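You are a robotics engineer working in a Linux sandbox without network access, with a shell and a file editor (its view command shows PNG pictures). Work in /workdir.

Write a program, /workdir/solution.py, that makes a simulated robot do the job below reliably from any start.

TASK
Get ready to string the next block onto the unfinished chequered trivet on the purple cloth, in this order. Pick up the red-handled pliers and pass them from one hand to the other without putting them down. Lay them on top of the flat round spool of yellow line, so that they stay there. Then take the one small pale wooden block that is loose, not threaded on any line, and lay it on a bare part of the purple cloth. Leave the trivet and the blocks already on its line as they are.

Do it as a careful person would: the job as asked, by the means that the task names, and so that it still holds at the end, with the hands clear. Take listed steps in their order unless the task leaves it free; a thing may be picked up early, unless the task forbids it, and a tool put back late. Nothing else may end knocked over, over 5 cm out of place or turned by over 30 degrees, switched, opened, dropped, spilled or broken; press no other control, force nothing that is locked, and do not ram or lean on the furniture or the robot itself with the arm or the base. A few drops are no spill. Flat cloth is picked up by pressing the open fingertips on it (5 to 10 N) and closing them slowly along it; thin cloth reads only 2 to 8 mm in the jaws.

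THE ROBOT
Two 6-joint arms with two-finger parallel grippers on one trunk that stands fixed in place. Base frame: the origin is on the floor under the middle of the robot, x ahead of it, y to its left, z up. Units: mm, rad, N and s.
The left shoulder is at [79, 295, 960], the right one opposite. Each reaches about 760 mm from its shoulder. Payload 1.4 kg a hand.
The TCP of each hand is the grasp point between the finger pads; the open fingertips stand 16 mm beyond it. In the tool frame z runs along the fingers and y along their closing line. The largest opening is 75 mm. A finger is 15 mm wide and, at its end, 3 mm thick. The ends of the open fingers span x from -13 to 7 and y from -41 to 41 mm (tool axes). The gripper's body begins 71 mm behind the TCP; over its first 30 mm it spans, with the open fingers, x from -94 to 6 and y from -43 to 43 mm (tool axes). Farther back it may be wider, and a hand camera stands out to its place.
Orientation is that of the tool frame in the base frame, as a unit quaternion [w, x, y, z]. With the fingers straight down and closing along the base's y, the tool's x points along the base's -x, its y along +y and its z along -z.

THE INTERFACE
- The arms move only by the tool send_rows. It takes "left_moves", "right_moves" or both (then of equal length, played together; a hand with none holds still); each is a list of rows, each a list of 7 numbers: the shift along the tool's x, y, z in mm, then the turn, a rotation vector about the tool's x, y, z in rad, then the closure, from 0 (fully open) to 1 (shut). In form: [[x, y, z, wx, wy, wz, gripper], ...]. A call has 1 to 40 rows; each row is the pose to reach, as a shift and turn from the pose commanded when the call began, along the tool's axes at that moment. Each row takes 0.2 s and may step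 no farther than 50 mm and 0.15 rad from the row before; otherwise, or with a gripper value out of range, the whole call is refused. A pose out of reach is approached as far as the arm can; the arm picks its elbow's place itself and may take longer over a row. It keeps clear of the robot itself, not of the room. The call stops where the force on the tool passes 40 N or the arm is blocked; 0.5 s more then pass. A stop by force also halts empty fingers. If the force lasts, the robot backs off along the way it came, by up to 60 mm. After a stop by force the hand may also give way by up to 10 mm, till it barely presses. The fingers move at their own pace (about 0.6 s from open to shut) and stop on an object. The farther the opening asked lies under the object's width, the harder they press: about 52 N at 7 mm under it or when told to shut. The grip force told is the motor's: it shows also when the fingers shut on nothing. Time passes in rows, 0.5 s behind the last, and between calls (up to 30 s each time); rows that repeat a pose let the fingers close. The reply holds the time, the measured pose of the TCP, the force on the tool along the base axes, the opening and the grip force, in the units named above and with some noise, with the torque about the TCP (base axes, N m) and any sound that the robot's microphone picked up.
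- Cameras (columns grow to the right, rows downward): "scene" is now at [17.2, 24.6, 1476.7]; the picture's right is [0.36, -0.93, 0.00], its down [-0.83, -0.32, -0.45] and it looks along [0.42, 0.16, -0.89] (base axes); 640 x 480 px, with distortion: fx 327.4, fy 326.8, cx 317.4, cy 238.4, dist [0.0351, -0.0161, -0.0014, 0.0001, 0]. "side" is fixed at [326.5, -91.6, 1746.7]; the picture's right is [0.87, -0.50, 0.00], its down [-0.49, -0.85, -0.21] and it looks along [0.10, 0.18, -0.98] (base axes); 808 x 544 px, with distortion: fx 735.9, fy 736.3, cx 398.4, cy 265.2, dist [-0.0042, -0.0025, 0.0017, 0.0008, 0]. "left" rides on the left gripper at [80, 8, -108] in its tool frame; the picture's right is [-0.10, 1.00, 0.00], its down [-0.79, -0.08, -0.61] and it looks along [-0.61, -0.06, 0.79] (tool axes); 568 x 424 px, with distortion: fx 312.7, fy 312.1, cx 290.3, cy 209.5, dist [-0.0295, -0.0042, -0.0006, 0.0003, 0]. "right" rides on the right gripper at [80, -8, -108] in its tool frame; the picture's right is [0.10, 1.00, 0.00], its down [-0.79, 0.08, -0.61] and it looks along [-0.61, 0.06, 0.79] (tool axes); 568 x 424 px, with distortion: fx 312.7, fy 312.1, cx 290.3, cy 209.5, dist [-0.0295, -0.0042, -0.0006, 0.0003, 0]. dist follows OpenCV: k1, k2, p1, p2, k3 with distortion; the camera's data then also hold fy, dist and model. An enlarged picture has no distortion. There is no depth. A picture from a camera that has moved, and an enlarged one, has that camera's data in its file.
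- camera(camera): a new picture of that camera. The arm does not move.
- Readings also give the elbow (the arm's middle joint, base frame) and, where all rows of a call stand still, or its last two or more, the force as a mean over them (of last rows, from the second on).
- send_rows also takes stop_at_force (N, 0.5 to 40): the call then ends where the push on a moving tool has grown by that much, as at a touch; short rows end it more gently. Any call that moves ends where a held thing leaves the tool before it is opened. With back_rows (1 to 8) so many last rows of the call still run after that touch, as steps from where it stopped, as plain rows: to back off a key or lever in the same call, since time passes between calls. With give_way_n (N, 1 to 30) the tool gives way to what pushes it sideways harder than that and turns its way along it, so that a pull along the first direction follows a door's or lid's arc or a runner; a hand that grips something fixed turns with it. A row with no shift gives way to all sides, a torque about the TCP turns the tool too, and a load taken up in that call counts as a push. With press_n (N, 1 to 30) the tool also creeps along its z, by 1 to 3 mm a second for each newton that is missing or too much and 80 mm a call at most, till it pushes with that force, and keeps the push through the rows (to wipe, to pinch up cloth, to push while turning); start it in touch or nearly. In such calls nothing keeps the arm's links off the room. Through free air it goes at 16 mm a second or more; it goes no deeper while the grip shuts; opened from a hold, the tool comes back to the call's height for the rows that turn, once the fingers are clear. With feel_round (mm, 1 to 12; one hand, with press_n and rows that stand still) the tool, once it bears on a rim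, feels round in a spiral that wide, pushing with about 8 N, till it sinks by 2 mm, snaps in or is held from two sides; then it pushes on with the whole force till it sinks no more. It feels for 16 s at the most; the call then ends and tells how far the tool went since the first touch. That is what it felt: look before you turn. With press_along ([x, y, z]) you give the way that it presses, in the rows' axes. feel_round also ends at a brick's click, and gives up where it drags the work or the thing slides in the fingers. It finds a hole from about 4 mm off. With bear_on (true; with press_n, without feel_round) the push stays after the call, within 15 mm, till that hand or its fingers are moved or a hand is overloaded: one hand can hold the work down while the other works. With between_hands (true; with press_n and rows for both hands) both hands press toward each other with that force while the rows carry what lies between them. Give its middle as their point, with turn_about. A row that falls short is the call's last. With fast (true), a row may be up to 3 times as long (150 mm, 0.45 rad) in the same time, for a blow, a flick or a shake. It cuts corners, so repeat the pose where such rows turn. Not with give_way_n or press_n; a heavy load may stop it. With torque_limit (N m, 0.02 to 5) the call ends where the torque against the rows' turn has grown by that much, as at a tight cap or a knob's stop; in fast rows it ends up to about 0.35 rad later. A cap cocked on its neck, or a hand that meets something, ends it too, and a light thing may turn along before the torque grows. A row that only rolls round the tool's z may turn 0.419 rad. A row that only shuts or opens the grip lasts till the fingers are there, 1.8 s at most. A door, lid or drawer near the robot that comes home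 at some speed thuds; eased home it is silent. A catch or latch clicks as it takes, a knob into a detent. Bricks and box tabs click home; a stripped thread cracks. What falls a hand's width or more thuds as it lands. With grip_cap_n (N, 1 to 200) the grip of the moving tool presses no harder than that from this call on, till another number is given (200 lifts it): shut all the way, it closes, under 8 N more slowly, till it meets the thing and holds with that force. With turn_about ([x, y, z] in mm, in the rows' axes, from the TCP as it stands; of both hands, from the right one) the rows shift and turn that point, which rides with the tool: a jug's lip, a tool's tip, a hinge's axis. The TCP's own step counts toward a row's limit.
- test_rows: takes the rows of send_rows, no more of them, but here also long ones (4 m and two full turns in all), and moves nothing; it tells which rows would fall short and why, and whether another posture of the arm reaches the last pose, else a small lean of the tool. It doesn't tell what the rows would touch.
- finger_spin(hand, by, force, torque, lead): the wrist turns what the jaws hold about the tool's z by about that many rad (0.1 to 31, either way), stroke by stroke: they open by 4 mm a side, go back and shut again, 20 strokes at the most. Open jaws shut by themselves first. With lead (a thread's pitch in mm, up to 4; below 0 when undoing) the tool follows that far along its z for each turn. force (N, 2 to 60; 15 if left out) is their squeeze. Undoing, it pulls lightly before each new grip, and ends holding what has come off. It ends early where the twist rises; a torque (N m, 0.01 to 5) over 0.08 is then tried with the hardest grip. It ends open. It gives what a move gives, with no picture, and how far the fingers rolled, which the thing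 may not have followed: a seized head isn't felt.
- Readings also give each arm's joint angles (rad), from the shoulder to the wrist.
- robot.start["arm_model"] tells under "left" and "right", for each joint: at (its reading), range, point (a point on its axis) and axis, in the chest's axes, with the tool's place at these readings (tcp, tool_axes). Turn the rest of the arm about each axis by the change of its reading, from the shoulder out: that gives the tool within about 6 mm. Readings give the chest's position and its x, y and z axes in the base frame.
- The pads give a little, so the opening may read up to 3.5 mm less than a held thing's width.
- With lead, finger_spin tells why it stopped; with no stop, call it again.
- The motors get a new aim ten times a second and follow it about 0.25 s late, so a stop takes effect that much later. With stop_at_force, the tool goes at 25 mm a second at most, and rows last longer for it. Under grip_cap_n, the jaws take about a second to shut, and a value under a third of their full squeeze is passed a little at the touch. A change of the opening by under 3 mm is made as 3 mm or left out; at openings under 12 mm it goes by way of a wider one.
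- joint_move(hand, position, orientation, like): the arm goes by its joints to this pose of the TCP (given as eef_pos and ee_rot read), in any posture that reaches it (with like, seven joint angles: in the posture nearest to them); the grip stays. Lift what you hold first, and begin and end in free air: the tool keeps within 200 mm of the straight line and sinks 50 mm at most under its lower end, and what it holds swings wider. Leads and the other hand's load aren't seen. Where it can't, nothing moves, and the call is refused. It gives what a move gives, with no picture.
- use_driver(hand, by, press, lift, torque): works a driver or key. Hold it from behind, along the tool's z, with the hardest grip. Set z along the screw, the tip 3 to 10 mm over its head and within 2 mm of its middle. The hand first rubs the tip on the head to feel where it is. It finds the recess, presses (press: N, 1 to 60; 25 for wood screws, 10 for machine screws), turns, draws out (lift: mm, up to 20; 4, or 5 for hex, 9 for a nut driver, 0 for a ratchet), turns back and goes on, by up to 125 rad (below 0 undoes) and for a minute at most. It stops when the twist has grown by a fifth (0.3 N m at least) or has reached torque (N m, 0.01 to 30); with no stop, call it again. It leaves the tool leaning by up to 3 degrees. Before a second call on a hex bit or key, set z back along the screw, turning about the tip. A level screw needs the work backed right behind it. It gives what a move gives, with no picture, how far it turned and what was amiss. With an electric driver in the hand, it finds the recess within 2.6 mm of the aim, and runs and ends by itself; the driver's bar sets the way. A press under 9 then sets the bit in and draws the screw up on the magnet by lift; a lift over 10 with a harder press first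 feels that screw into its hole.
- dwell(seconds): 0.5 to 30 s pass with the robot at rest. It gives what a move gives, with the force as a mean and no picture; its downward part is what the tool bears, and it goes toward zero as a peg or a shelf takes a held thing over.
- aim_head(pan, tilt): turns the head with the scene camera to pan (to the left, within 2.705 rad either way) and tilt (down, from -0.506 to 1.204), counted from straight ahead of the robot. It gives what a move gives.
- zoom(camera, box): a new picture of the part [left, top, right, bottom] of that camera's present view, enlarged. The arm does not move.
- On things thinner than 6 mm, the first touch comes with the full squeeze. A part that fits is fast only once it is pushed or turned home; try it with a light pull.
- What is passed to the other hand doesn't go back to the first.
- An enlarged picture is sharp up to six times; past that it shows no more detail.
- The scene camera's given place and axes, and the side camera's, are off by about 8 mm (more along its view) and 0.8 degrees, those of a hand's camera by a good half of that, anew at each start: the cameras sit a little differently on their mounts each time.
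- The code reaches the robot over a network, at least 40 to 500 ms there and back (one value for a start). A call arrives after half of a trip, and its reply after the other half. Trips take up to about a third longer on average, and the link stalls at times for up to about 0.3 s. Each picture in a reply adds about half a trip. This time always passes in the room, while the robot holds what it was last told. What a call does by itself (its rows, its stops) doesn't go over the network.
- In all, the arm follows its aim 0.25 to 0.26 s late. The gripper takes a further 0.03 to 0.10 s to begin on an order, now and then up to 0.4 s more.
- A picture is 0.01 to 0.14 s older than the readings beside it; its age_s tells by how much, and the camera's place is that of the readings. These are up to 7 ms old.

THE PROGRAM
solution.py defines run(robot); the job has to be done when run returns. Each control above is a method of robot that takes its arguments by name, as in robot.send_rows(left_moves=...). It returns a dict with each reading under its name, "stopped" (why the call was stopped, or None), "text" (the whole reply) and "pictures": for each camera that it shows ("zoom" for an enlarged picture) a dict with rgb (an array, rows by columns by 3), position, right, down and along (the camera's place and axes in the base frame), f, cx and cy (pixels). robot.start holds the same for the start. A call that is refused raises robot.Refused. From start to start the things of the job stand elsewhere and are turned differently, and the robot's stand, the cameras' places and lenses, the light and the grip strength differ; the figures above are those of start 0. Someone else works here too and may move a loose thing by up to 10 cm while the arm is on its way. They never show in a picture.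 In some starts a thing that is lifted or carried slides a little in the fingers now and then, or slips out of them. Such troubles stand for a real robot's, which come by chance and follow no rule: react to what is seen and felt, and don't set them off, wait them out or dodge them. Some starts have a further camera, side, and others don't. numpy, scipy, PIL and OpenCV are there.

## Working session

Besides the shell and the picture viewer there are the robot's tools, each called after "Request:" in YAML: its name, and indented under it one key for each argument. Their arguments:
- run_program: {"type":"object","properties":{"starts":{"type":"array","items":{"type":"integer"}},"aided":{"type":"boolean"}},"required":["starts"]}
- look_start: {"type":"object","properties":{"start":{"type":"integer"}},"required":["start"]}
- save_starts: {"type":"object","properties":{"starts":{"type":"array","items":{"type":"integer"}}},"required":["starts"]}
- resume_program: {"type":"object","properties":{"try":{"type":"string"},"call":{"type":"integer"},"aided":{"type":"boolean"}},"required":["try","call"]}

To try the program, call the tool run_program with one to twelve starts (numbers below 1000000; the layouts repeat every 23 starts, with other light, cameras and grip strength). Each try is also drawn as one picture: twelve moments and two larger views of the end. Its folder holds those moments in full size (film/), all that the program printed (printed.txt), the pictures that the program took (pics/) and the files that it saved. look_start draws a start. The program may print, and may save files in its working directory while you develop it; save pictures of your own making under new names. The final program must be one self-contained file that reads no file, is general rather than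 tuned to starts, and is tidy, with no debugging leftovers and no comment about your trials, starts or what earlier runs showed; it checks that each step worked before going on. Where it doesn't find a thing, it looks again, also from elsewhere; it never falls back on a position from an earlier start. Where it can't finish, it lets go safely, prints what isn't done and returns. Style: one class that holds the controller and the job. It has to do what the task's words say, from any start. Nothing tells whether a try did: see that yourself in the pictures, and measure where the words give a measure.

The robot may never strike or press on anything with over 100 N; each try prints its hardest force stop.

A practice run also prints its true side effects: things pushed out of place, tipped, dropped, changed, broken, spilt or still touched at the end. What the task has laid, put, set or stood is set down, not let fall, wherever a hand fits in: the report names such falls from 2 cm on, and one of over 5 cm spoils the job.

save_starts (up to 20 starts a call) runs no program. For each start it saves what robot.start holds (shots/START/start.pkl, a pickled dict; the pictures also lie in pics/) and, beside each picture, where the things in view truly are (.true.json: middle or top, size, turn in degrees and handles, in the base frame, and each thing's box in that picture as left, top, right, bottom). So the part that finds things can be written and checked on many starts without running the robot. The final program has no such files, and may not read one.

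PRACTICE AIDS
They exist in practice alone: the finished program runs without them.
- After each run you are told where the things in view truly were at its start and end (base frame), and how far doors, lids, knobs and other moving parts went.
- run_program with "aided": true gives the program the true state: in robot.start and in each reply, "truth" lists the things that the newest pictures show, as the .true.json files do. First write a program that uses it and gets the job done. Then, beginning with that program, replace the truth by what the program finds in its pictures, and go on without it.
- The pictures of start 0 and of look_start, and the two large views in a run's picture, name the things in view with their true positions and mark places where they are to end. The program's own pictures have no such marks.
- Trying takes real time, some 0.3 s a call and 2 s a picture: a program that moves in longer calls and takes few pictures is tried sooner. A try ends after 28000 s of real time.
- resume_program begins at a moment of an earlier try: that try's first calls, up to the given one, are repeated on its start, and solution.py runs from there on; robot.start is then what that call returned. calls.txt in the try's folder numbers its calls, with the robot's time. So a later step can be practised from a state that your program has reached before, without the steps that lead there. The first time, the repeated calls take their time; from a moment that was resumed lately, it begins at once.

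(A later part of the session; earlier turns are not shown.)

```bash
cd /workdir; cat dev/parts/c_see.py
```

```text
def ramp(value, low, high):
    return np.clip((value - low) / (high - low), 0, 1)


def tints(rgb):
    """Hue in degrees, saturation and chroma."""
    r, g, b = np.moveaxis(blur(rgb, 0.9), -1, 0)
    top = np.maximum(r, np.maximum(g, b))
    chroma = top - np.minimum(r, np.minimum(g, b))
    return np.degrees(np.arctan2(np.sqrt(3) * (g - b), 2 * r - g - b)), chroma / (top + 6), chroma


def hue_of_mat(rgb, default):
    hue, saturation, chroma = tints(rgb)
    mat = reddish(rgb) & (saturation > 0.4) & (chroma > 20)
    return float(np.median(hue[mat])) if mat.mean() > 0.08 else default


def colour_layers(rgb, mat_hue):
    """For each stuff that matters, how much each pixel looks like it (0 to 1); hues count from the mat's."""
    hue, saturation, chroma = tints(rgb)
    hue, lit = hue - mat_hue, ramp(chroma, 5, 14)
    return {"handle": ramp(hue, -3, -6) * ramp(hue, -24, -17) * ramp(saturation, 0.35, 0.52) * lit,
            "steel": ramp(saturation, 0.45, 0.25),
            "wood": ramp(hue, 4.5, 9) * ramp(hue, 32, 24) * ramp(saturation, 0.12, 0.25) * lit,
            "line": ramp(hue, 20, 29) * ramp(hue, 70, 55) * ramp(saturation, 0.1, 0.25) * lit,
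            "cloth": ramp(hue, -20, -30) * ramp(hue, -85, -70) * ramp(saturation, 0.25, 0.4) * lit,
            "mat": ramp(np.abs(hue), 13, 8) * ramp(saturation, 0.2, 0.35),
            "dull": -np.log(blur(rgb, 0.9).max(2) + 3 * chroma + 5) / 1.2}


def edge(layer, points, outward, radius=0.0, half_height=0.0):
    """Samples of a thing's outline: which layer it stands out in, and how its rim is rounded and how high."""
    points = np.asarray(points, float)
    return layer, points, np.broadcast_to(outward, points.shape), np.reshape(radius, (-1, 1)), half_height


def straight_edges(layer, corners, spacing, **rim):
    """The outline along level corners that go anticlockwise."""
    points, outward = [], []
    for a, b in zip(corners, corners[1:]):
        count = max(round(np.linalg.norm(b - a) / spacing), 1)
        points += [a + (b - a) * (i + 0.5) / count for i in range(count)]
        outward += [unit(np.cross(b - a, UP))] * count
    return edge(layer, points, np.array(outward), **rim)


def pliers_outline():
    """Pliers with x towards the nose and the origin on the swell of the handles, near their balance point."""
    u = np.arange(-78, 13, 3.0)
    v, radius = (np.interp(u, HANDLE[:, 0], HANDLE[:, i]) for i in (1, 2))
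    across = np.array([[0, d, 0] for d in (-3, -1, 1, 3)])
    parts = []
    for side in (-1, 1):
        parts += [edge("handle", np.stack([u, side * v, 0 * u], 1), [0, out, 0], radius) for out in (-1, 1)]
        parts += [edge("handle", HANDLE[0] * [1, side, 0] + across, [-1, 0, 0], 3, 2.3),
                  edge("handle", HANDLE[-1] * [1, side, 0] + across, [1, 0, 0], 0, 0.9)]
    return parts + [straight_edges("steel", np.vstack([HEAD * [1, -1, 1], HEAD[::-1]]), 3.5, half_height=3.6)]


def block_outline(width, height):
    """The block on its broad or its narrow side, from where its middle is when it lies flat."""
    corners = np.array([[1, 1, 0], [-1, 1, 0], [-1, -1, 0], [1, -1, 0], [1, 1, 0]]) * [BLOCK[0] / 2 - 1, width / 2 - 1, 0]
    return [straight_edges("wood", corners + (height - BLOCK[2]) / 2 * UP, 1.5, radius=1, half_height=height / 2 - 1)]


def spool_outline():
    """The ring of line, from the middle of the spool's top."""
    out = heading(np.arange(48) * np.pi / 24)
    return [edge("line", 43 * out - 9 * UP, out, half_height=5.5), edge("line", 33.5 * out - 3 * UP, -out)]


def finger_outline():
    """The wide-open fingertips as the hand's camera sees them (tool frame)."""
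    inner = [[x, 37.5, z] for x, z in ((-7, 10), (-14, 2.5), (-19, -5), (-24.5, -13.5), (-30, -22), (-35, -29.5))]
    outer = [[7.2, y, z] for y, z in ((40.1, 7.5), (41, 2.5), (42, -3.5), (43.1, -9.5), (44.5, -15.5), (47.4, -22.5))]
    parts = ((inner, [0, -1, 0]), (outer, [0, 1, 0]), ([[7.5, 39, 10.8]] * 4, [0.8, 0, 0.6]))
    return [edge("dull", np.multiply(points, [1, side, 1]), np.multiply(outward, [1, side, 1]))
            for side in (-1, 1) for points, outward in parts]


def across_outline(picture, outline, poses, steps):
    """For each pose: the outline's points, their outward directions, and their layers' values so many mm outward."""
    found = []
    for layer, points, outward, radius, half_height in outline:
        points, outward = placed(poses, points), placed((0 * poses[0], poses[1]), outward)
        sight, top = unit(points - picture["pose"][0]), poses[1][:, None, :, 2]
        outward = unit(outward - dot(outward, sight)[..., None] * sight)
        points = points + radius * outward + half_height * np.tanh(20 * dot(outward, top))[..., None] * top
        values = [sample(picture, picture["layers"][layer], points + step * outward, np.nan) for step in steps]
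        found.append((points, outward, np.stack(values, -1)))
    return [np.concatenate(parts, 1) for parts in zip(*found)]


def outline_match(picture, outline, poses, margin):
    """For each pose and point, how much more the stuff shows just inside the outline than outside; NaN if hidden."""
    return across_outline(picture, outline, poses, (-margin, margin))[2] @ [1, -1]


def edge_misses(picture, outline, pose, reach):
    """The outline's points, outward directions, how far outward the picture's edge lies, and how clear it is."""
    points, outward, values = (a[0] for a in across_outline(picture, outline, (pose[0][None], pose[1][None]),
                                                            np.linspace(-reach, reach, 15)))
    values = np.where(np.isfinite(values.sum(1, keepdims=True)), values, 0)
    inside, outside = values[:, :2].mean(1), values[:, -2:].mean(1)
    share = (values.mean(1) - outside) / np.maximum(inside - outside, 0.1)
    return points, outward, reach * (2 * np.clip(share, 0, 1) - 1), ramp(inside - outside, 0.25, 0.7)


def fit_outline(picture, outline, guess, spread, margin=3.0):
    """Fits an outline to a picture near a guessed pose: a coarse search, then least squares on the edges.

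    spread holds how far the guess may be off: shifts along and turns about the thing's own axes.  Gives the
    pose, how well the part of the outline that is in view matches (0 to 1), and the share that is in view.
    """
    def poses(steps):
        return compose(guess, ((steps * spread)[..., :3], turned((steps * spread)[..., 3:])))

    def cost(steps):
        return 0.01 * dot(steps, steps) - np.nan_to_num(outline_match(picture, outline, poses(steps), margin)).mean(1)

    best = minimise(cost, np.zeros(6), 1.0, rounds=8)[0]
    for reach in margin * np.array([1.5, 1.5, 1.2, 1, 0.8, 0.8]):
        position, axes = poses(best)
        points, outward, misses, clear = edge_misses(picture, outline, (position, axes), reach)
        slopes = np.hstack([outward @ guess[1], np.cross(points - position, outward) @ guess[1]]) * spread
        slopes = np.hstack([slopes, np.ones((len(slopes), 1))])     # blur may swell or shrink the whole outline
        step = np.zeros(7)
        for _ in range(4):
            weighted = slopes.T * clear / (1 + ((misses - slopes @ step) / (0.25 * reach)) ** 2)
            step = np.linalg.solve(weighted @ slopes + np.eye(7), weighted @ misses - np.append(best, 0))
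        best = best + step[:6]
    match = outline_match(picture, outline, poses(best[None]), 2.0)[0]
    seen = np.isfinite(match)
    return poses(best), match[seen].sum() / max(seen.sum(), 1), seen.mean()


def find_outline(picture, outline, anchors, height, where):
    """Finds a lying thing anywhere that the map layer `where` allows; gives what fit_outline gives.

    anchors are points of the thing that show its first layer: they are tried on the spots where that stands out.
    """
    grid = level_grid(MAP_ORIGIN, MAP_CELL, MAP_SHAPE, height)
    layer = np.nan_to_num(sample(picture, picture["layers"][outline[0][0]], grid))
    shown = (blur(layer, 3 / MAP_CELL) - blur(layer, 14 / MAP_CELL)) * where
    spots = []
    while len(spots) < 40 and shown.max() > 0.15:
        row, column = np.unravel_index(shown.argmax(), MAP_SHAPE)
        spots.append(grid[row, column])
        cv2.circle(shown, (int(column), int(row)), round(9 / MAP_CELL), 0, -1)
    if not spots:
        return None, 0.0, 0.0
    spot, anchor, yaw = grid_of(range(len(spots)), range(len(anchors)), np.radians(np.arange(0, 360, 10)))
    axes = turned(yaw[:, None] * UP)
    positions = np.array(spots)[spot] - dot(axes, np.array(anchors, float)[anchor, None])
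    coarse = [(part[0], part[1][::2], part[2][::2], part[3][::2], part[4]) for part in outline]
    scores = np.nan_to_num(outline_match(picture, coarse, (positions, axes), 4.0)).mean(1)
    fits = []
    for _ in range(3):
        i = scores.argmax()
        if scores[i] > -1:
            fits.append(fit_outline(picture, outline, (positions[i], axes[i]), [6, 6, 0, 0, 0, 0.17]))
        scores[np.linalg.norm(positions - positions[i], axis=1) < 15] = -1
    return max(fits, key=merit)


def merit(fit):
    return fit[1] * np.sqrt(fit[2])


def prism(sections, half_height):
    """Points that span a thing of these half widths along its x; the first and the last are its ends."""
    points = [(x, side * y, z) for x, y in sections for side in (-1, 1) for z in (-half_height, half_height)]
    return np.array([(sections[0][0], 0, 0)] + points + [(sections[-1][0], 0, 0)], float)


# For each thing: its outlines, the height of its origin, where its colour shows, what spans it,
# the least match that counts as seeing it, and how much of it must be in view to judge.
OUTLINES = {"pliers": [pliers_outline()], "spool": [spool_outline()],
            "block": [block_outline(BLOCK[1], BLOCK[2]), block_outline(BLOCK[2], BLOCK[1])]}
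ORIGIN_HEIGHT = {"pliers": PLIERS_HALF_HEIGHT, "spool": SPOOL_HEIGHT, "block": BLOCK[2] / 2}
ANCHORS = {"pliers": [(0, 16, 0), (0, -16, 0), (-35, 20, 0), (-35, -20, 0)], "spool": [(38, 0, 0)], "block": [(0, 0, 0)]}
HULLS = {"pliers": prism([(-85, 27), (-45, 28), (10, 24), (55, 13), (87, 7)], PLIERS_HALF_HEIGHT),
         "spool": SPOOL_RADIUS * heading(np.arange(24) * np.pi / 12),
         "block": prism([(-BLOCK[0] / 2, BLOCK[1] / 2), (BLOCK[0] / 2, BLOCK[1] / 2)], BLOCK[2] / 2)}
LEAST_MATCH = {"pliers": 0.45, "spool": 0.33, "block": 0.55}
LEAST_SHARE = {"pliers": 0.25, "spool": 0.2, "block": 0.5}
WEIGHTS = {"pliers": 2.5, "block": 0.0}
BALANCE = {"pliers": np.array([8.0, 0, 0]), "block": np.zeros(3)}


def span_of(held):
    """Points that span what a hand holds, in the tool frame."""
    return placed(held[1], HULLS[held[0]]) if held else np.zeros((0, 3))


def pieces_of(held):
    """What a hand holds, as convex pieces in the tool frame."""
    if held[0] != "pliers":
        return [span_of(held)]
    knots = [[(u, side * (v + y), z) for y, z in ((-r, 0), (r, 0), (0, -r), (0, r))] for side in (-1, 1) for u, v, r in HANDLE]
    pieces = [a + b for a, b in zip(knots, knots[1:]) if a[0][0] < b[0][0]]
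    return [placed(held[1], np.array(piece)) for piece in pieces + [prism([(15, 19), (87, 9)], 5)]]


def find_thing(picture, name, where, support=TABLE):
    """The pose of a thing that lies on something of this height, or None."""
    fit = max((find_outline(picture, outline, ANCHORS[name], support + ORIGIN_HEIGHT[name], where)
               for outline in OUTLINES[name]), key=merit)
    return fit[0] if merit(fit) > LEAST_MATCH[name] else None


def share_in_view(picture, name, pose):
    return np.isfinite(outline_match(picture, OUTLINES[name][0], (pose[0][None], pose[1][None]), 2.0)).mean()


def track_thing(picture, name, expected, leeway):
    """The pose of a thing that lies about where expected, or None."""
    spread = [leeway, leeway, 0, 0, 0, {"pliers": 0.1, "spool": 0, "block": 0.2}[name]]
    pose, match, share = max((fit_outline(picture, outline, expected, spread) for outline in OUTLINES[name]), key=merit)
    return pose if match > LEAST_MATCH[name] + 0.1 and share > 0.5 * LEAST_SHARE[name] else None


def track_cloth(picture, bare, expected):
    """Where a picture shows the expected spot of the cloth, by laying the map's bare cloth over it; or None."""
    reach, search = 60, 24
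    grid = level_grid(expected[0][:2] - MAP_CELL * (reach + search), MAP_CELL, (2 * (reach + search) + 1,) * 2,
                      expected[0][2])
    purple = sample(picture, picture["layers"]["cloth"], grid, np.nan)[search:-search, search:-search]
    scores = cv2.matchTemplate(on_map(bare, grid).astype(np.float32), np.nan_to_num(2 * purple - 1), cv2.TM_CCORR)
    if scores.max() < max(0.35 * np.nansum(purple), 300):
        return None
    row, column = np.unravel_index(scores.argmax(), scores.shape)
    return expected[0] - MAP_CELL * np.array([column - search, row - search, 0]), expected[1]


def covered(shape, pieces):
    """A mask of the convex hulls of these sets of pixels."""
    mask = np.zeros(shape, np.uint8)
    for pixels in pieces:
        cv2.fillConvexPoly(mask, cv2.convexHull(pixels.astype(np.int32)), 1)
    return mask > 0


def footprint(name, pose):
    return covered(MAP_SHAPE, [cells(placed(pose, HULLS[name]))])


def hidden(picture, pieces):
    """A picture whose layers are unknown behind these convex pieces."""
    mask = grown(covered(picture["rgb"].shape[:2], [project(picture, piece) for piece in pieces]), 3)
    return dict(picture, layers={name: np.where(mask, np.float32(np.nan), layer)
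                                 for name, layer in picture["layers"].items()})


def gripper_pieces(opening):
    """What a hand's camera sees of its own gripper, as convex pieces in the tool frame."""
    tip = [(-8, 0, 16), (7, 0, 16), (7, 3, 16), (-8, 3, 16)]
    waist = [(-36, 0, -20), (8, 0, -20), (8, 16, -20), (-36, 10, -20)]
    root = [(-50, 0, -38), (-91, 0, -52), (-91, 10, -52), (9, 0, -55), (9, 34, -50), (9, 34, -70)]
    pieces = [(np.array(piece) + [0, opening / 2, 0]) * [1, side, 1]
              for side in (-1, 1) for piece in (tip + waist, waist + root)]
    return pieces + [np.array([(x, y, z) for x in (-94, 8) for y in (-55, 55) for z in (-56, -85)])]


def plan_view(pictures):
    """Pictures from one place, joined into one that looks straight down and lies on the map's cells."""
    grid = level_grid(MAP_ORIGIN, MAP_CELL, MAP_SHAPE, TABLE)
    rgb = np.zeros(MAP_SHAPE + (3,), np.float32)
    for picture in pictures:
        colours = sample(picture, picture["rgb"], grid, (np.nan,) * 3)
        rgb = np.where(np.isfinite(colours), colours, rgb)
    eye = pictures[0]["pose"][0]
    cx, cy = (eye[:2] - MAP_ORIGIN) / MAP_CELL
    return {"rgb": rgb, "pose": (eye, np.diag([1.0, 1, -1])), "f": (eye[2] - TABLE) / MAP_CELL, "cx": cx, "cy": cy}


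def weave_yaw(plan, mat):
    """The direction of the mat's longer pitch, from the two peaks in the spectrum of a plan view."""
    size = 1024
    brightness = np.log(plan["rgb"].sum(2) + 20)
    texture = np.clip(brightness - blur(brightness, 5), -0.3, 0.3) * blur(grown(mat, -8), 4)
    power = blur(np.abs(np.fft.fftshift(np.fft.fft2(texture, (size, size)))) ** 2, 1.5)
    yaws = np.radians(np.arange(0, 180, 0.2))
    peaks = size / 2 + heading(yaws + [[0], [np.pi / 2]]) * size * MAP_CELL / WEAVE[:, None, None]
    strength = cv2.remap(power, *np.moveaxis(peaks[..., :2], -1, 0).astype(np.float32), cv2.INTER_LINEAR)
    return yaws[strength.prod(0).argmax()]


def largest(mask):
    """The largest connected part of a mask."""
    _, labels, stats, _ = cv2.connectedComponentsWithStats(mask.astype(np.uint8), connectivity=4)
    return labels == 1 + stats[1:, cv2.CC_STAT_AREA].argmax() if len(stats) > 1 else mask


def filled(mask, convex=False):
    """A mask with its holes filled, or with each part's convex hull filled."""
    contours = cv2.findContours(mask.astype(np.uint8), cv2.RETR_EXTERNAL, cv2.CHAIN_APPROX_SIMPLE)[0]
    contours = [cv2.convexHull(contour) for contour in contours] if convex else contours
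    return cv2.drawContours(np.zeros(mask.shape, np.uint8), contours, -1, 1, -1) > 0


def distance_from(mask):
    """For each map cell, the distance to the mask in mm."""
    return cv2.distanceTransform((~mask).astype(np.uint8), cv2.DIST_L2, 5) * MAP_CELL
```

```bash
cd /workdir; cat dev/parts/d_motion.py
```

```text
class Job:
    """Drives the robot through the job."""

    def __init__(self, robot):
        self.robot = robot
        self.state = robot.start
        self.command = {hand: self.reading(hand) for hand in SIDE}   # the pose that each arm was last told
        self.trim = {hand: np.zeros(6) for hand in SIDE}             # shift and turn that commands need on top
        self.offset = {hand: np.zeros(6) for hand in SIDE}           # true shift and turn against the reading
        self.mount = {hand: (np.zeros(3), 0.0) for hand in SIDE}     # measured shift of its camera, and how surely
        self.hue = {hand: MAT_HUE for hand in SIDE}                  # of the mat, in that hand's camera
        self.asked = {hand: FULL_OPENING for hand in SIDE}           # the opening last asked for
        self.held = {hand: None for hand in SIDE}                    # name and pose in the tool frame
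        self.places = dict.fromkeys(OUTLINES)                        # poses of the lying things, None if unknown
        self.seen_by = {}                                            # which hand last saw each of them
        self.mat_yaw = 0.0
        self.table = self.bare = self.trivet = self.clutter = None   # masks on the map
        self.relief = np.full(MAP_SHAPE, TABLE + CLUTTER_HEIGHT)     # top of whatever stands on the table
        self.free = np.zeros(MAP_SHAPE)                              # distance to those things and the table's edge
        self.taker = None                                            # the hand that the pliers were passed to
        self.laid = {"pliers": False, "block": False}

    # ------------------------------------------------------------------------------------------ the arms

    def reading(self, hand):
        w, x, y, z = self.state[hand + "_ee_rot"]
        return np.array(self.state[hand + "_eef_pos"], float), Rotation.from_quat([x, y, z, w]).as_matrix()

    def joints(self, hand):
        return np.delete(np.array(self.state[hand + "_joint angles"], float), 2)

    def opening(self, hand):
        return self.state[hand + "_opening"]

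    def pose(self, hand):
        """Where the hand is believed to be."""
        return offset_pose(self.reading(hand), self.offset[hand])

    def solve(self, hand, pose):
        """Joint readings at which the hand truly has this pose, and the room left to the arm's limits."""
        return solve_arm(hand, offset_pose(pose, -self.offset[hand]))

    def clearance(self, hand, q, opening, held, landing=False):
        """The least gap from the hand and what it holds to the table's things and the robot's own body.

        In landing, the fingertips and what they hold may rest on whatever is under them.
        """
        pose, (shoulder, elbow, wrist, knuckle) = forward(hand, q)
        pose = offset_pose(pose, self.offset[hand])
        hull = hand_hull(opening)
        body, feet = placed(pose, hull), placed(pose, np.vstack([fingertips(opening), span_of(held)]))
        points, housings = np.concatenate([body, feet], -2), np.stack([wrist, knuckle], -2)
        underfoot = feet[..., 2] - on_map(self.relief, feet)
        gaps = [body[..., 2] - on_map(self.relief, body), np.where(landing & (underfoot > -3), np.inf, underfoot),
                housings[..., 2] - on_map(self.relief, housings) - 50, off_plate(points), off_plate(housings) - 50,
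                off_segment(points, arm_base(hand) - 70 * UP, arm_base(hand)) - 60,
                off_segment(points, shoulder, elbow) - 45,
                off_segment(body[..., hull[:, 0] > 40, :], elbow, wrist) - 40]
        return np.concatenate(gaps, -1).min(-1)

    def gap_to_other_arm(self, hand, q):
        pose, (_, elbow, wrist, knuckle) = forward(hand, q)
        own = np.vstack([hand_hull(self.opening(hand))[::3], fingertips(self.opening(hand)), span_of(self.held[hand])])
        points = np.concatenate([placed(pose, own), np.stack([wrist, knuckle, (elbow + wrist) / 2], -2)], -2)
        other = OTHER[hand]
        pose, chain = forward(other, self.joints(other))
        palm, camera_root, camera = placed(pose, np.array([[-35, 0, -45.0], [0, 0, -115], [95, 0, -115]]))
        links = [(a, b, 75) for a, b in zip(chain, chain[1:] + (palm,))] + [(camera_root, camera, 35)]
        if self.held[other]:
            links.append((*placed(pose, span_of(self.held[other])[[0, -1]]), 40))
        return np.min([off_segment(points, a, b).min(-1) - radius for a, b, radius in links], 0)

    def send(self, hand, poses, **options):
        """Plays commanded poses as rows.  False if the call was stopped or fell short."""
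        shifts, axes = compose(inverse(self.command[hand]), poses)
        rows = [np.zeros(6)]
        for goal in np.hstack([shifts, turn_of(axes)]):
            step = goal - rows[-1]
            parts = int(max(np.linalg.norm(step[:3]) / 48, np.linalg.norm(step[3:]) / 0.145)) + 1
            rows += list(np.linspace(rows[-1], goal, parts + 1)[1:])
        closure = 1 - self.asked[hand] / FULL_OPENING
        rows = [[*map(float, row), closure] for row in rows[1:41]]
        self.state = self.robot.send_rows(**{hand + "_moves": rows}, **options)
        for side in SIDE:
            if self.opening(side) < 2.5:
                self.held[side] = None
        if self.state["stopped"] or "as far as the arm can" in self.state["text"]:
            self.command[hand], self.trim[hand] = self.reading(hand), np.zeros(6)
            return False
        self.command[hand] = compose(self.command[hand], (np.array(rows[-1][:3]), turned(rows[-1][3:6])))
        return True

    def follow(self, hand, path, pace, learn=True):
        """Follows a path of joint readings at about pace mm a row, easing in and out.

        Each joint is led by its friction's play and by the load's sag; what error is left trims later commands.
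        """
        (positions, axes), _ = forward(hand, path)
        efforts = np.max([np.linalg.norm(np.diff(positions, axis=0), axis=1) / pace,
                          angle_between(axes[:-1], axes[1:]) / 0.08, np.abs(np.diff(path, axis=0)).max(1) / 0.08], 0)
        done = np.concatenate([[0], np.cumsum(efforts + 1e-6)])
        legs = np.linspace(0, done[-1], int(done[-1] / 23) + 2)
        weight = WEIGHTS[self.held[hand][0]] if self.held[hand] else 0.0
        last, lead = path[0], np.zeros(6)
        for begin, end in zip(legs, legs[1:]):
            share = np.linspace(0, 1, int(1.5 * (end - begin)) + 3)[1:]
            at = begin + (end - begin) * share ** 2 * (3 - 2 * share)
            aims = np.stack([np.interp(at, done, joint) for joint in path.T], 1)
            for aim in aims:
                moves = np.abs(aim - last) > 2e-3
                lead, last = np.where(moves, np.sign(aim - last), lead), np.where(moves, aim, last)
                aim += lead * play(hand, aim) - sag(hand, aim, weight)
            if not self.send(hand, offset_pose(forward(hand, aims)[0], self.trim[hand])):
                return False
        if learn:
            position, reached = self.reading(hand)
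            error = np.concatenate([positions[-1] - position, turn_of(axes[-1] @ reached.T)])
            limit = np.repeat([25, 0.08], 3)
            self.trim[hand] = np.clip(self.trim[hand] + 0.5 * error, -limit, limit)
        return True

    def line(self, hand, goal, pace=10, learn=True, start=None):
        """Goes straight to a pose, from the hand's own or from the one that it is pressing towards."""
        position, axes = start or self.pose(hand)
        share = np.linspace(0, 1, 16)[:, None]
        path, room = self.solve(hand, (position + share * (goal[0] - position),
                                       turned(share * turn_of(goal[1] @ axes.T)) @ axes))
        return room[3:].min() > -2 and self.follow(hand, path, pace, learn)

    def travel(self, hand, goal):
        """Goes to a pose along a curve in joint space that keeps clear of everything, and a load over bare table."""
        start, end = self.joints(hand), self.solve(hand, goal)[0]
        share = np.linspace(0, 1, 31)[:, None]
        bows = np.hstack([3 * share * (1 - share) ** 2, 3 * share ** 2 * (1 - share)])

        def paths(bends):
            return start + share * (end - start) + bows @ bends.reshape(-1, 2, 6)

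        def gaps(q):
            return np.minimum(self.clearance(hand, q, self.opening(hand), self.held[hand]),
                              self.gap_to_other_arm(hand, q))

        def cost(bends):
            q = paths(bends)
            positions, gap = forward(hand, q)[0][0], gaps(q)
            fall = short_of(on_map(self.free, positions), 50) / 12 + (positions[..., 2] - TABLE) / 60
            return (np.linalg.norm(np.diff(positions, axis=1), axis=2).sum(1) / 100
                    + np.linalg.norm(np.diff(q, axis=1), axis=2).sum(1) + bool(self.held[hand]) * fall.mean(1)
                    + (short_of(gap, 40) ** 2).mean(1) / 30 + short_of(gap.min(1), least + 4)
                    + short_of(joint_room(q), 6).mean(1) * 3 + short_of(joint_room(q), 0).max(1) * 5)

        least = min(gaps(np.stack([start, end])).min(), 28) - 8
        for spread in (0.2, 0.7):
            path = paths(minimise(cost, np.zeros(12), spread, rounds=12, count=80)[0])[0]
            if gaps(path).min() >= least:
                return self.follow(hand, path, 16 if self.held[hand] else 30)
        return False

    def rise(self, hand):
        """Draws the hand back from the table, as far as it needs to and has room to."""
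        distances = np.arange(0, 91, 10.0)
        poses = backed_off(self.pose(hand), distances)
        q, room = self.solve(hand, poses)
        gap = self.clearance(hand, q, self.opening(hand), self.held[hand])
        goal = cheapest(short_of(gap, 50) + 10 * short_of(room, 1) + distances / 100, poses)[1]
        return np.linalg.norm(goal[0] - poses[0][0]) < 1 or self.line(hand, goal, pace=7)

    def park(self, hand):
        """Takes an empty hand out of the way of the other one and of the head's view."""
        position, yaw = PARKING[hand]
        if not self.held[hand] and np.linalg.norm(self.pose(hand)[0] - position) > 40:
            self.rise(hand)
            self.travel(hand, (position, pointing_down(yaw, 0.1)))

    def grip(self, hand, opening, force=200):
        """Sets the opening and waits for the fingers."""
        self.asked[hand] = float(np.clip(opening, 0, FULL_OPENING))
        position, axes = self.command[hand]
        self.send(hand, (position[None], axes[None]), grip_cap_n=force)

    # ------------------------------------------------------------------------------------------ the cameras

    def picture(self, camera, box=None):
        reply = self.robot.camera(camera=camera) if box is None else self.robot.zoom(camera=camera, box=box)
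        picture = dict(reply["pictures"][camera if box is None else "zoom"])
        axes = np.stack([picture["right"], picture["down"], picture["along"]], 1)
        picture["pose"] = np.array(picture["position"], float), turned(turn_of(axes))
        return picture

    def hand_picture(self, hand):
        """A picture of a hand's camera, posed in the tool frame.  Open fingers show how the camera truly sits."""
        picture = self.picture(hand)
        if not self.holder("pliers"):
            self.hue[hand] = hue_of_mat(picture["rgb"], self.hue[hand])
        picture["layers"] = colour_layers(picture["rgb"], self.hue[hand])
        position, axes = picture["pose"] = compose(inverse(self.reading(hand)), picture["pose"])
        if self.opening(hand) > FULL_OPENING - 0.6 and self.mount[hand][1] < 0.8:
            (shift, _), match, _ = fit_outline(picture, finger_outline(), (np.zeros(3), np.eye(3)), [4, 4, 4, 0, 0, 0], 1.5)
            if match > max(self.mount[hand][1], 0.4):
                self.mount[hand] = -shift, match
        picture["pose"] = position + self.mount[hand][0], axes
        return hidden(picture, gripper_pieces(self.opening(hand)))

    def look(self, hand):
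        """A hand picture of the table, placed in the base frame after levelling the hand by the mat's weave."""
        picture = self.hand_picture(hand)
        if self.held[hand]:
            self.check_grip(hand, picture)
            picture = hidden(picture, pieces_of(self.held[hand]))
        self.offset[hand] = weave_offset(picture, self.reading(hand), self.mat_yaw, self.offset[hand])
        return dict(picture, pose=compose(self.pose(hand), picture["pose"]))

    def check_grip(self, hand, picture):
        """Measures how held pliers sit in the fingers, for they may slide or swing."""
        name, pose = self.held[hand]
        if name == "pliers":
            for spread in ([6, 4, 5, 0.05, 0.1, 0.1], [16, 6, 16, 0.1, 0.3, 0.15]):
                seen, match, share = fit_outline(picture, OUTLINES[name][0], pose, spread)
                if match > 0.65 and share > 0.2:
                    self.held[hand] = name, seen
                    break

    def survey(self):
        """Maps the table with the head's camera and notes where the things lie."""
        for hand in SIDE:
            self.park(hand)
        self.state = self.robot.aim_head(pan=0.25, tilt=1.0)
        pictures = [self.picture("scene")]
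        for column, row in project(pictures[0], SURVEY_SPOTS).astype(int).tolist():
            pictures.append(self.picture("scene", [column - 110, row - 82, column + 110, row + 83]))
        plan = plan_view(pictures)
        layers = plan["layers"] = colour_layers(plan["rgb"], hue_of_mat(plan["rgb"], MAT_HUE))
        mat = largest(grown(blur(layers["mat"], 2.5) > 0.5, -2))
        if self.table is None:
            self.mat_yaw = weave_yaw(plan, mat)
            self.table = filled(largest(grown(mat, -8)), convex=True)
            purple = blur(layers["cloth"], 1) > 0.4
            cloth = filled(largest(grown(purple, 2)), convex=True)
            self.bare = cloth & purple
            self.trivet = grown(grown(cloth & ~purple, -3), 3)
            row, column = np.unravel_index(blur(distance_from(~self.bare), 4).argmax(), MAP_SHAPE)
            self.places["cloth"] = lying(*(MAP_ORIGIN + MAP_CELL * np.array([column, row])), 0.0, TABLE + 2)
        if not any(self.held.values()):
            things = filled(grown(self.table, -14) & ~grown(mat, 2)) & ~grown(self.bare | self.trivet, 6)
            self.clutter = grown(grown(things, -8), 8)
        self.seen_by.clear()
        self.note("spool", self.find(plan, "spool", self.where("spool")) or self.places["spool"])
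        if not self.holder("pliers"):
            pliers = self.find(plan, "pliers", self.where("pliers"))
            if self.laid["pliers"] and pliers and self.off_centre(pliers) > WELL_LAID + 10:
                self.laid = dict.fromkeys(self.laid, False)
            self.note("pliers", pliers or self.laid["pliers"] and self.places["pliers"] or None)
        if not self.holder("block"):
            self.note("block", self.find(plan, "block", self.where("block")))

    def find(self, picture, name, where):
        """The pose of a thing in a picture, or None.  Once passed, the pliers may also lie on the spool."""
        spool = self.places["spool"]
        if name == "pliers" and self.taker and spool:
            pliers = find_thing(picture, name, where & grown(footprint("spool", spool), 40), spool[0][2])
            if pliers and self.off_centre(pliers) < SPOOL_RADIUS:
                return pliers
        return find_thing(picture, name, where)

    def off_centre(self, pliers):
        """How far the pliers' balance point is from the middle of the spool's top; inf if they lie lower."""
        spool = self.places["spool"][0]
        return level_distance(placed(pliers, BALANCE["pliers"][None])[0], spool) if pliers[0][2] > spool[2] else np.inf

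    def where(self, name):
        """The part of the map where it is worth looking for a thing."""
        grid = level_grid(MAP_ORIGIN, MAP_CELL, MAP_SHAPE, TABLE)
        near = np.minimum(*(level_distance(grid, arm_base(hand)) for hand in SIDE)) < 790
        where = near & (distance_from(self.table) < 60) & ~grown(self.trivet, 3)
        if name == "block":
            where &= self.table & ~self.clutter
            for other in ("spool", "pliers"):
                if self.places[other]:
                    where &= ~footprint(other, self.places[other])
        return where

    def note(self, name, pose):
        """Puts a thing on the map, or takes it off, and works out the relief anew."""
        self.places[name] = pose
        if pose and name in ("spool", "pliers"):
            self.clutter = grown(grown(self.clutter & (distance_from(footprint(name, pose)) > 18), -8), 8)
        solids = [(self.trivet, 11), (self.clutter, CLUTTER_HEIGHT)]
        if self.places["spool"]:
            solids.append((footprint("spool", self.places["spool"]), SPOOL_HEIGHT))
        if self.laid["pliers"]:
            solids.append((footprint("pliers", self.places["pliers"]), SPOOL_HEIGHT + 2 * PLIERS_HALF_HEIGHT))
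        distances = [distance_from(mask) for mask, _ in solids]
        self.relief = TABLE + np.max([height * (distance < 4 + height / 4)
                                      for distance, (_, height) in zip(distances, solids)], 0)
        self.free = np.min(distances + [0.6 * (distance_from(~self.table) - 50)], 0)

    def locate(self, name, hands):
        """Finds a thing that is not on the map: from the head and, failing that, from these hands."""
        if not self.places[name]:
            self.survey()
        for hand in hands:
            for position, yaw, tilt in LOOKOUTS:
                view = position * np.array([1, SIDE[hand], 1]), pointing_down(yaw * SIDE[hand], tilt)
                if not self.places[name] and self.travel(hand, view):
                    self.note(name, self.find(self.look(hand), name, self.where(name)))
            if not self.places[name]:
                self.park(hand)
        return bool(self.places[name])

    def sight(self, hand, name):
        """Looks at a thing or a place from a hand and notes where it is.  False if it is not to be seen.

        At a hand's first sight, a small difference from the map is taken as the hand's own error.
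        """
        picture, expected = self.look(hand), self.places[name]
        first, self.seen_by[name] = self.seen_by.get(name) != hand, hand
        if name == "table":
            return True
        if name == "cloth":
            seen = track_cloth(picture, self.bare, expected)
            if seen:
                self.offset[hand][:2] += (expected[0] - seen[0])[:2]
            return bool(seen) or not first
        if not first and share_in_view(picture, name, expected) < LEAST_SHARE[name]:
            return True
        seen = track_thing(picture, name, expected, 14 if first else 6)
        if not seen:
            near = level_distance(level_grid(MAP_ORIGIN, MAP_CELL, MAP_SHAPE, TABLE), expected[0]) < 170
            seen = self.find(picture, name, self.where(name) & near)
        if seen and first and name != "pliers" and level_distance(seen[0], expected[0]) < 32:
            self.offset[hand][:2] += (expected[0] - seen[0])[:2]
            seen = np.append(expected[0][:2], seen[0][2]), seen[1]
        self.note(name, seen)
        return bool(seen)
```

```bash
cd /workdir; cat dev/parts/e_plan.py dev/parts/f_job.py
```

```text
    # ------------------------------------------------------------------------------------------ choosing poses
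    # Each plan gives (cost, tool pose, opening, ...) for a thing's pose; the cost is inf where it can't be done.

    def approach_cost(self, hand, poses, opening, held, wanted_gap):
        """Cost of working at these poses and of coming down to them."""
        cost = 0.4 * angle_between(poses[1], self.pose(hand)[1])
        for distance in (0, 30, HOVER):
            q, room = self.solve(hand, backed_off(poses, distance))
            gap = self.clearance(hand, q, opening, held, landing=True)
            cost = cost + np.where((room < 2) | (gap < 4), np.inf, (short_of(room, 15) / 10) ** 2
                                   + (short_of(gap, wanted_gap) / 7) ** 2)
        return cost

    def laying(self, hand, place, held=None):
        """How to lay what the hand holds, or would hold, on a place; the opening is that for letting go."""
        name, grip = held = held or self.held[hand]
        yaw, pitch = grid_of(np.radians(np.arange(0, 360, 10)), np.radians([0, -5, 5, -10, 10, -16, 16]))
        balance = placed(grip, BALANCE[name][None])[0]
        axes = turned(yaw[:, None] * UP) @ grip[1].T @ turned(pitch[:, None] * [0, 1, 0])
        poses = place[0] - axes @ balance, axes
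        span = placed(poses, span_of(held))
        opening = FULL_OPENING if name == "pliers" else 2 * np.abs(span_of(held)[:, 1]).max() + 12
        feet = np.concatenate([span, placed(poses, fingertips(opening))], 1)
        lowest = np.where(level_distance(feet, place[0]) < SPOOL_RADIUS, feet[..., 2], np.inf).min(1)
        poses[0][:, 2] += place[0][2] - lowest
        cost = self.approach_cost(hand, poses, opening, held, 18) + (pitch / 0.1) ** 2
        if name == "block":
            cost += (short_of(on_map(distance_from(self.trivet), span).min(1), 16) / 6) ** 2
        elif self.places["block"]:
            way = off_segment(span, self.places["block"][0], self.places["cloth"][0]).min(1)
            cost += (short_of(way, 75) / 16) ** 2
        return *cheapest(cost, poses), opening

    def laying_costs(self, hand, name, place, tilts):
        """For each tilt of a grasp, what laying the thing on the place would cost."""
        steps, index = np.unique(tilts, return_inverse=True)
        grips = (inverse(standing(np.zeros(3), pointing_down(0, tilt), 0, -ORIGIN_HEIGHT[name])) for tilt in steps)
        return np.array([self.laying(hand, place, (name, grip))[0] for grip in grips])[index]

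    def pliers_grasp(self, hand, pliers):
        """How to take lying pliers: the first hand leaves their middle free for the second."""
        flip, tilt, lean, skew = grid_of([0, np.pi], np.radians(np.arange(-30, 46, 5)),
                                         [0, -0.12, 0.12, -0.22, 0.22], [0, -0.25, 0.25])
        yaw = yaw_of(pliers) + flip + skew
        axes = turned(lean[:, None] * heading(yaw)) @ pointing_down(yaw, tilt)
        awkward = ((tilt + 0.15) / 0.5) ** 2 + (lean / 0.08) ** 2 + (skew / 0.15) ** 2
        spots = {50: 0, -45: 2, -62: 5}
        if self.taker:
            spots, awkward = {0: -2, **spots}, awkward + self.laying_costs(hand, "pliers", self.places["spool"], tilt)
        plans = []
        for spot, extra in spots.items():
            opening = 55.0 if spot > 30 else FULL_OPENING
            poses = standing(placed(pliers, np.array([[spot, 0, 0]]))[0], axes, opening, pliers[0][2] - PLIERS_HALF_HEIGHT)
            body_on_pliers = (spot * np.cos(flip) <= 0) & (tilt < -0.3)
            cost = self.approach_cost(hand, poses, opening, None, 25) + awkward + extra
            plans.append((*cheapest(np.where(body_on_pliers, np.inf, cost), poses), opening))
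        return min(plans, key=lambda plan: plan[0])

    def meeting(self, giver, taker):
        """Where the giver offers the pliers, and the taker's pose against the pliers' far face."""
        pliers = self.held[giver][1]
        held_at = placed(inverse(pliers), PADS[None])[0, 0]
        spot = max((0, -40, 50), key=lambda u: min(abs(u - held_at), 30))
        tilts = np.radians(np.arange(0, 43, 3))
        tilt = tilts[np.argmin(self.laying_costs(taker, "pliers", self.places["spool"], tilts) + (tilts / 0.5) ** 2)]
        camera_side = 0 if pliers[1][0, 0] < 0 else np.pi
        grip = standing(np.array([spot, 0.0, 0]), pointing_down(camera_side, tilt), 0, -PLIERS_HALF_HEIGHT - 2)
        far_face = compose(pliers, TURNED_OVER)
        stances = {giver: [compose(pliers, backed_off(inverse(pliers), distance)) for distance in (0, HOVER)],
                   taker: [compose(far_face, backed_off(grip, distance)) for distance in (0, STAND_OFF)]}
        across = pointing_down(-SIDE[giver] * np.pi / 2, np.pi / 2) @ turned(-SIDE[giver] * np.pi / 2 * UP)
        free = np.minimum(self.free, distance_from(footprint("block", self.places["block"]))) if self.places["block"] else self.free

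        def offers(choices):
            return choices[..., :3], turned(choices[..., 3:]) @ across

        def cost(choices):
            offer = offers(choices)
            centre = compose(offer, pliers)[0]
            total = (dot(choices[:, 3:], choices[:, 3:]) + ((centre[:, 2] - TABLE) / 70) ** 2
                     + (short_of(on_map(free, centre), 75) / 25) ** 2)
            for hand, poses in stances.items():
                for pose in poses:
                    q, room = self.solve(hand, compose(offer, pose))
                    gap = self.clearance(hand, q, FULL_OPENING, self.held[hand])
                    total += (short_of(room, 20) / 6) ** 2 + (short_of(gap, 55) / 10) ** 2
            return total

        return offers(minimise(cost, [500, 20, 900, 0, 0, 0], [80, 70, 40, 0.3, 0.4, 0.3], rounds=18)[0]), grip

    def block_grasp(self, hand, block):
        """How to take the lying block so that it can be laid on the cloth."""
        flip, skew, tilt = grid_of([0, np.pi], np.radians(np.arange(-18, 19, 6)), np.radians(np.arange(-20, 43, 4)))
        awkward = (skew / 0.2) ** 2 + (tilt / 0.6) ** 2 + self.laying_costs(hand, "block", self.places["cloth"], tilt)
        plans = []
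        for across, width in ((0, BLOCK[1]), (np.pi / 2, BLOCK[0])):
            opening = width + 22
            poses = standing(block[0], pointing_down(yaw_of(block) + across + flip + skew, tilt), opening, TABLE)
            plans.append((*cheapest(self.approach_cost(hand, poses, opening, None, 18) + awkward + across, poses), opening))
        return min(plans, key=lambda plan: plan[0])

    def block_pull(self, hand, block):
        """How to hook shut fingers over a far block and slide it nearer; the plan ends with the way to slide it."""
        away = block[0] - arm_base(hand)
        yaw, tilt, roll, veer, length = grid_of(np.arctan2(away[1], away[0]) + np.radians([-24, -12, 0, 12, 24]),
                                                np.radians(np.arange(28, 58, 4)), [-np.pi / 2, np.pi / 2],
                                                np.radians([-30, -15, 0, 15, 30]), [45, 70, 95])
        axes = pointing_down(yaw, tilt) @ turned(roll[:, None] * UP)
        far_edge = (heading(yaw) @ block[1] @ HULLS["block"].T).max(1)
        poses = standing(block[0] + (far_edge + 8)[:, None] * heading(yaw) - 7 * axes[..., 2], axes, 0, TABLE + 3)
        way = -length[:, None] * heading(yaw + veer)
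        goal = block[0] + way
        reach = np.min([level_distance(goal, arm_base(side))
                        + short_of(620, level_distance(self.places["cloth"][0], arm_base(side))) for side in SIDE], 0)
        cost = (self.approach_cost(hand, poses, 0, None, 15) + self.approach_cost(hand, (poses[0] + way, axes), 0, None, 15)
                + (short_of(600, reach) / 18) ** 2 + (short_of(on_map(self.free, goal), 55) / 12) ** 2
                + (short_of(on_map(self.free, goal - way / 2), 30) / 5) ** 2
                + (veer / 0.35) ** 2 + length / 60 + (tilt / 0.9) ** 2)
        return *cheapest(cost, poses), 0.0, way[np.argmin(cost)]

    # ------------------------------------------------------------------------------------------ taking and laying

    def holder(self, name):
        return next((hand for hand in SIDE if self.held[hand] and self.held[hand][0] == name), None)

    def come_down(self, hand, name, planner):
        """Lands a hand as the planner has it for a thing or a place, looking afresh at each stage.

        Gives the plan that was followed, or None with the hand up again.
        """
        self.park(OTHER[hand])
        sighted = False
        for _ in range(7):
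            planned_for, held = self.places[name], self.held[hand]
            plan = cost, goal, opening, *_ = planner(hand, planned_for)
            if cost == np.inf:
                break
            if not held and opening != self.asked[hand]:
                self.grip(hand, opening)
            hover, (position, axes) = backed_off(goal, HOVER), self.pose(hand)
            if not sighted or np.linalg.norm(hover[0] - position) > 45 or angle_between(hover[1], axes) > 0.35:
                sighted = self.travel(hand, hover) and self.sight(hand, name)
            elif self.descend(hand, name, goal):
                return plan
            else:
                sighted = self.rise(hand) and self.places[name] and self.sight(hand, name)
            if not sighted or bool(held) != bool(self.held[hand]):
                break
        self.rise(hand)
        return None

    def descend(self, hand, name, planned):
        """Goes down in stages, following the thing, till the hand bears lightly.  False if the plan no longer holds."""
        planned_for, held = self.places[name], self.held[hand]
        relative, goal = compose(inverse(planned_for), planned), planned
        for distance in (40, 18, -PRESS):
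            aim = backed_off(goal, distance) if distance > 0 else (goal[0] + distance * UP, goal[1])
            if not (self.line(hand, aim, 8 if distance > 20 else 4, learn=distance > 0) and self.sight(hand, name)):
                return False
            place = self.places[name]
            goal = compose(place, relative)[0] if name == "pliers" else planned[0] + place[0] - planned_for[0], planned[1]
            if (level_distance(goal[0], planned[0]) > 14 or (name != "spool" and angle_between(place[1], planned_for[1]) > 0.3)
                    or (held and not self.holds_as(hand, held))):
                return False
        miss = self.pose(hand)[0] - goal[0]
        return np.linalg.norm(miss[:2]) < 9 and miss[2] < 6

    def holds_as(self, hand, held):
        """Whether the hand still holds its load about as it did."""
        return bool(self.held[hand]) and np.abs(span_of(self.held[hand]) - span_of(held)).max() < 12

    def pick_up(self, hand, name, planner, force):
        if not self.come_down(hand, name, planner):
            return False
        position, axes = compose(inverse(self.pose(hand)), self.places[name])
        wide = self.asked[hand]
        self.grip(hand, 0, force)
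        if self.opening(hand) < {"pliers": 18, "block": 3}[name]:
            self.grip(hand, wide)
            self.rise(hand)
            return False
        self.held[hand] = name, (position - [0, placed((position, axes), HULLS[name]).mean(0)[1], 0], axes)
        self.note(name, None)
        self.rise(hand)
        if self.held[hand]:
            self.look(hand)
        return bool(self.held[hand])

    def put_down(self, hand, place):
        """Sets what the hand holds down on a place and draws back.  Gives the pose that it was left in, or None."""
        plan = self.come_down(hand, place, self.laying)
        if not plan:
            return None
        pose = compose(self.pose(hand), self.held[hand][1])
        self.held[hand] = None
        self.grip(hand, min(plan[2], self.opening(hand) + 24))
        self.rise(hand)
        return pose

    def hand_over(self, giver, taker):
        """The taker comes up to the pliers from their far face, by its own camera, and the giver lets go."""
        self.grip(taker, FULL_OPENING)
        offer, grip = self.meeting(giver, taker)
        if not self.travel(giver, offer):
            return False
        self.check_grip(giver, self.hand_picture(giver))
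        pliers = compose(compose(self.pose(giver), self.held[giver][1]), TURNED_OVER)
        if not self.travel(taker, compose(pliers, backed_off(grip, STAND_OFF))):
            return False
        spread, taken = np.repeat([15, 0.1], 3), False
        for distance in (60, 28, 0, 0, 0, 0):
            seen, match, _ = fit_outline(self.hand_picture(taker), OUTLINES["pliers"][0],
                                         compose(inverse(self.pose(taker)), pliers), spread, 3 + spread[0] / 8)
            if match < 0.5:
                break
            pliers, spread = compose(self.pose(taker), seen), np.repeat([5, 0.04], 3)
            miss = inverse(seen)[0] - grip[0]
            if (np.abs(miss) < [6, 4, 3]).all():
                self.grip(taker, 0)
                taken = self.opening(taker) > 18
                break
            if not (self.line(taker, compose(pliers, backed_off(grip, distance)), pace=6) and self.held[giver]):
                break
        leaving = giver if taken else taker
        if taken:
            face = compose(self.pose(giver), self.held[giver][1]) if self.held[giver] else compose(pliers, TURNED_OVER)
            self.held[taker], self.held[giver], self.taker = ("pliers", seen), None, taker
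        else:
            face = pliers
        self.grip(leaving, FULL_OPENING)
        self.line(leaving, compose(face, backed_off(compose(inverse(face), self.pose(leaving)), HOVER)), pace=7)
        if taken and self.held[taker]:
            self.check_grip(taker, self.hand_picture(taker))
        return taken

    def pull_block(self):
        """Slides a block that is too far for a grasp nearer."""
        hand = min(SIDE, key=lambda side: self.block_pull(side, self.places["block"])[0])
        plan = self.come_down(hand, "block", self.block_pull)
        if not plan:
            return False
        (position, axes), way, block = self.pose(hand), plan[3], self.places["block"]
        pressed = position - PRESS * UP
        self.line(hand, (pressed + way, axes), pace=4, learn=False, start=(pressed, axes))
        self.rise(hand)
        self.note("block", (block[0] + way, block[1]))
        self.note("block", find_thing(self.look(hand), "block", self.where("block")))
        return bool(self.places["block"])

    # ------------------------------------------------------------------------------------------ the job

    def pass_pliers(self):
        giver = self.holder("pliers")
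        if not giver:
            if not (self.locate("spool", SIDE) and self.locate("pliers", SIDE)):
                return
            giver = min(SIDE, key=lambda hand: self.pliers_grasp(hand, self.places["pliers"])[0])
            if not self.pick_up(giver, "pliers", self.pliers_grasp, 200):
                return
        if not self.hand_over(giver, OTHER[giver]) and not self.held[giver]:
            self.park(OTHER[giver])

    def lay_pliers(self):
        hand = self.taker
        if not self.locate("spool", [hand]):
            return
        if not (self.held[hand] or self.locate("pliers", [hand]) and self.pick_up(hand, "pliers", self.pliers_grasp, 200)):
            return
        left_as = self.put_down(hand, "spool")
        if left_as:
            level = lying(*left_as[0][:2], yaw_of(left_as), self.places["spool"][0][2] + PLIERS_HALF_HEIGHT)
            pliers = track_thing(self.look(hand), "pliers", level, 8)
            self.laid["pliers"] = bool(pliers) and self.off_centre(pliers) < WELL_LAID
            self.note("pliers", pliers)
            self.survey()

    def lay_block(self):
        hand = self.holder("block")
        if not hand:
            if not self.locate("block", SIDE):
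                return
            for pulls in range(5):
                cost, hand = min((self.block_grasp(side, self.places["block"])[0], side) for side in SIDE)
                if cost < 9 + 4 * pulls or not self.pull_block():
                    break
            if not (self.places["block"] and self.pick_up(hand, "block", self.block_grasp, 25)):
                return
        left_as = self.put_down(hand, "cloth")
        if left_as:
            block = track_thing(self.look(hand), "block", lying(*left_as[0][:2], yaw_of(left_as), TABLE + 6), 6)
            self.survey()
            block = self.places["block"] or block
            self.laid["block"] = self.laid["pliers"] and bool(block) and on_map(self.bare, block[0])

    def let_go(self):
        """Sets down whatever a hand still holds on the freest part of the table near it."""
        grid = level_grid(MAP_ORIGIN, MAP_CELL, MAP_SHAPE, TABLE)
        for hand in SIDE:
            for reach in (430, 560):
                if self.held[hand]:
                    merit = np.minimum(self.free, 100) - np.abs(level_distance(grid, arm_base(hand)) - reach)
                    self.places["table"] = grid[np.unravel_index(merit.argmax(), MAP_SHAPE)], np.eye(3)
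                    self.put_down(hand, "table")

    def steps_left(self):
        steps = [(self.taker, self.pass_pliers, "pass the pliers from one hand to the other"),
                 (self.laid["pliers"], self.lay_pliers, "lay the pliers on the spool"),
                 (self.laid["block"], self.lay_block, "lay the loose block on the cloth")]
        return [(step, words) for done, step, words in steps if not done]

    def work(self):
        for hand in SIDE:
            self.hand_picture(hand)
        tries = {}
        while self.steps_left():
            step, words = self.steps_left()[0]
            tries[words] = tries.get(words, 0) + 1
            if tries[words] > TRIES:
                break
            try:
                step()
            except self.robot.Refused as refusal:
                print("A call was refused:", refusal)
        self.let_go()
        for hand in SIDE:
            self.park(hand)
        for _, words in self.steps_left():
            print("Not done:", words)


def run(robot):
    Job(robot).work()
```

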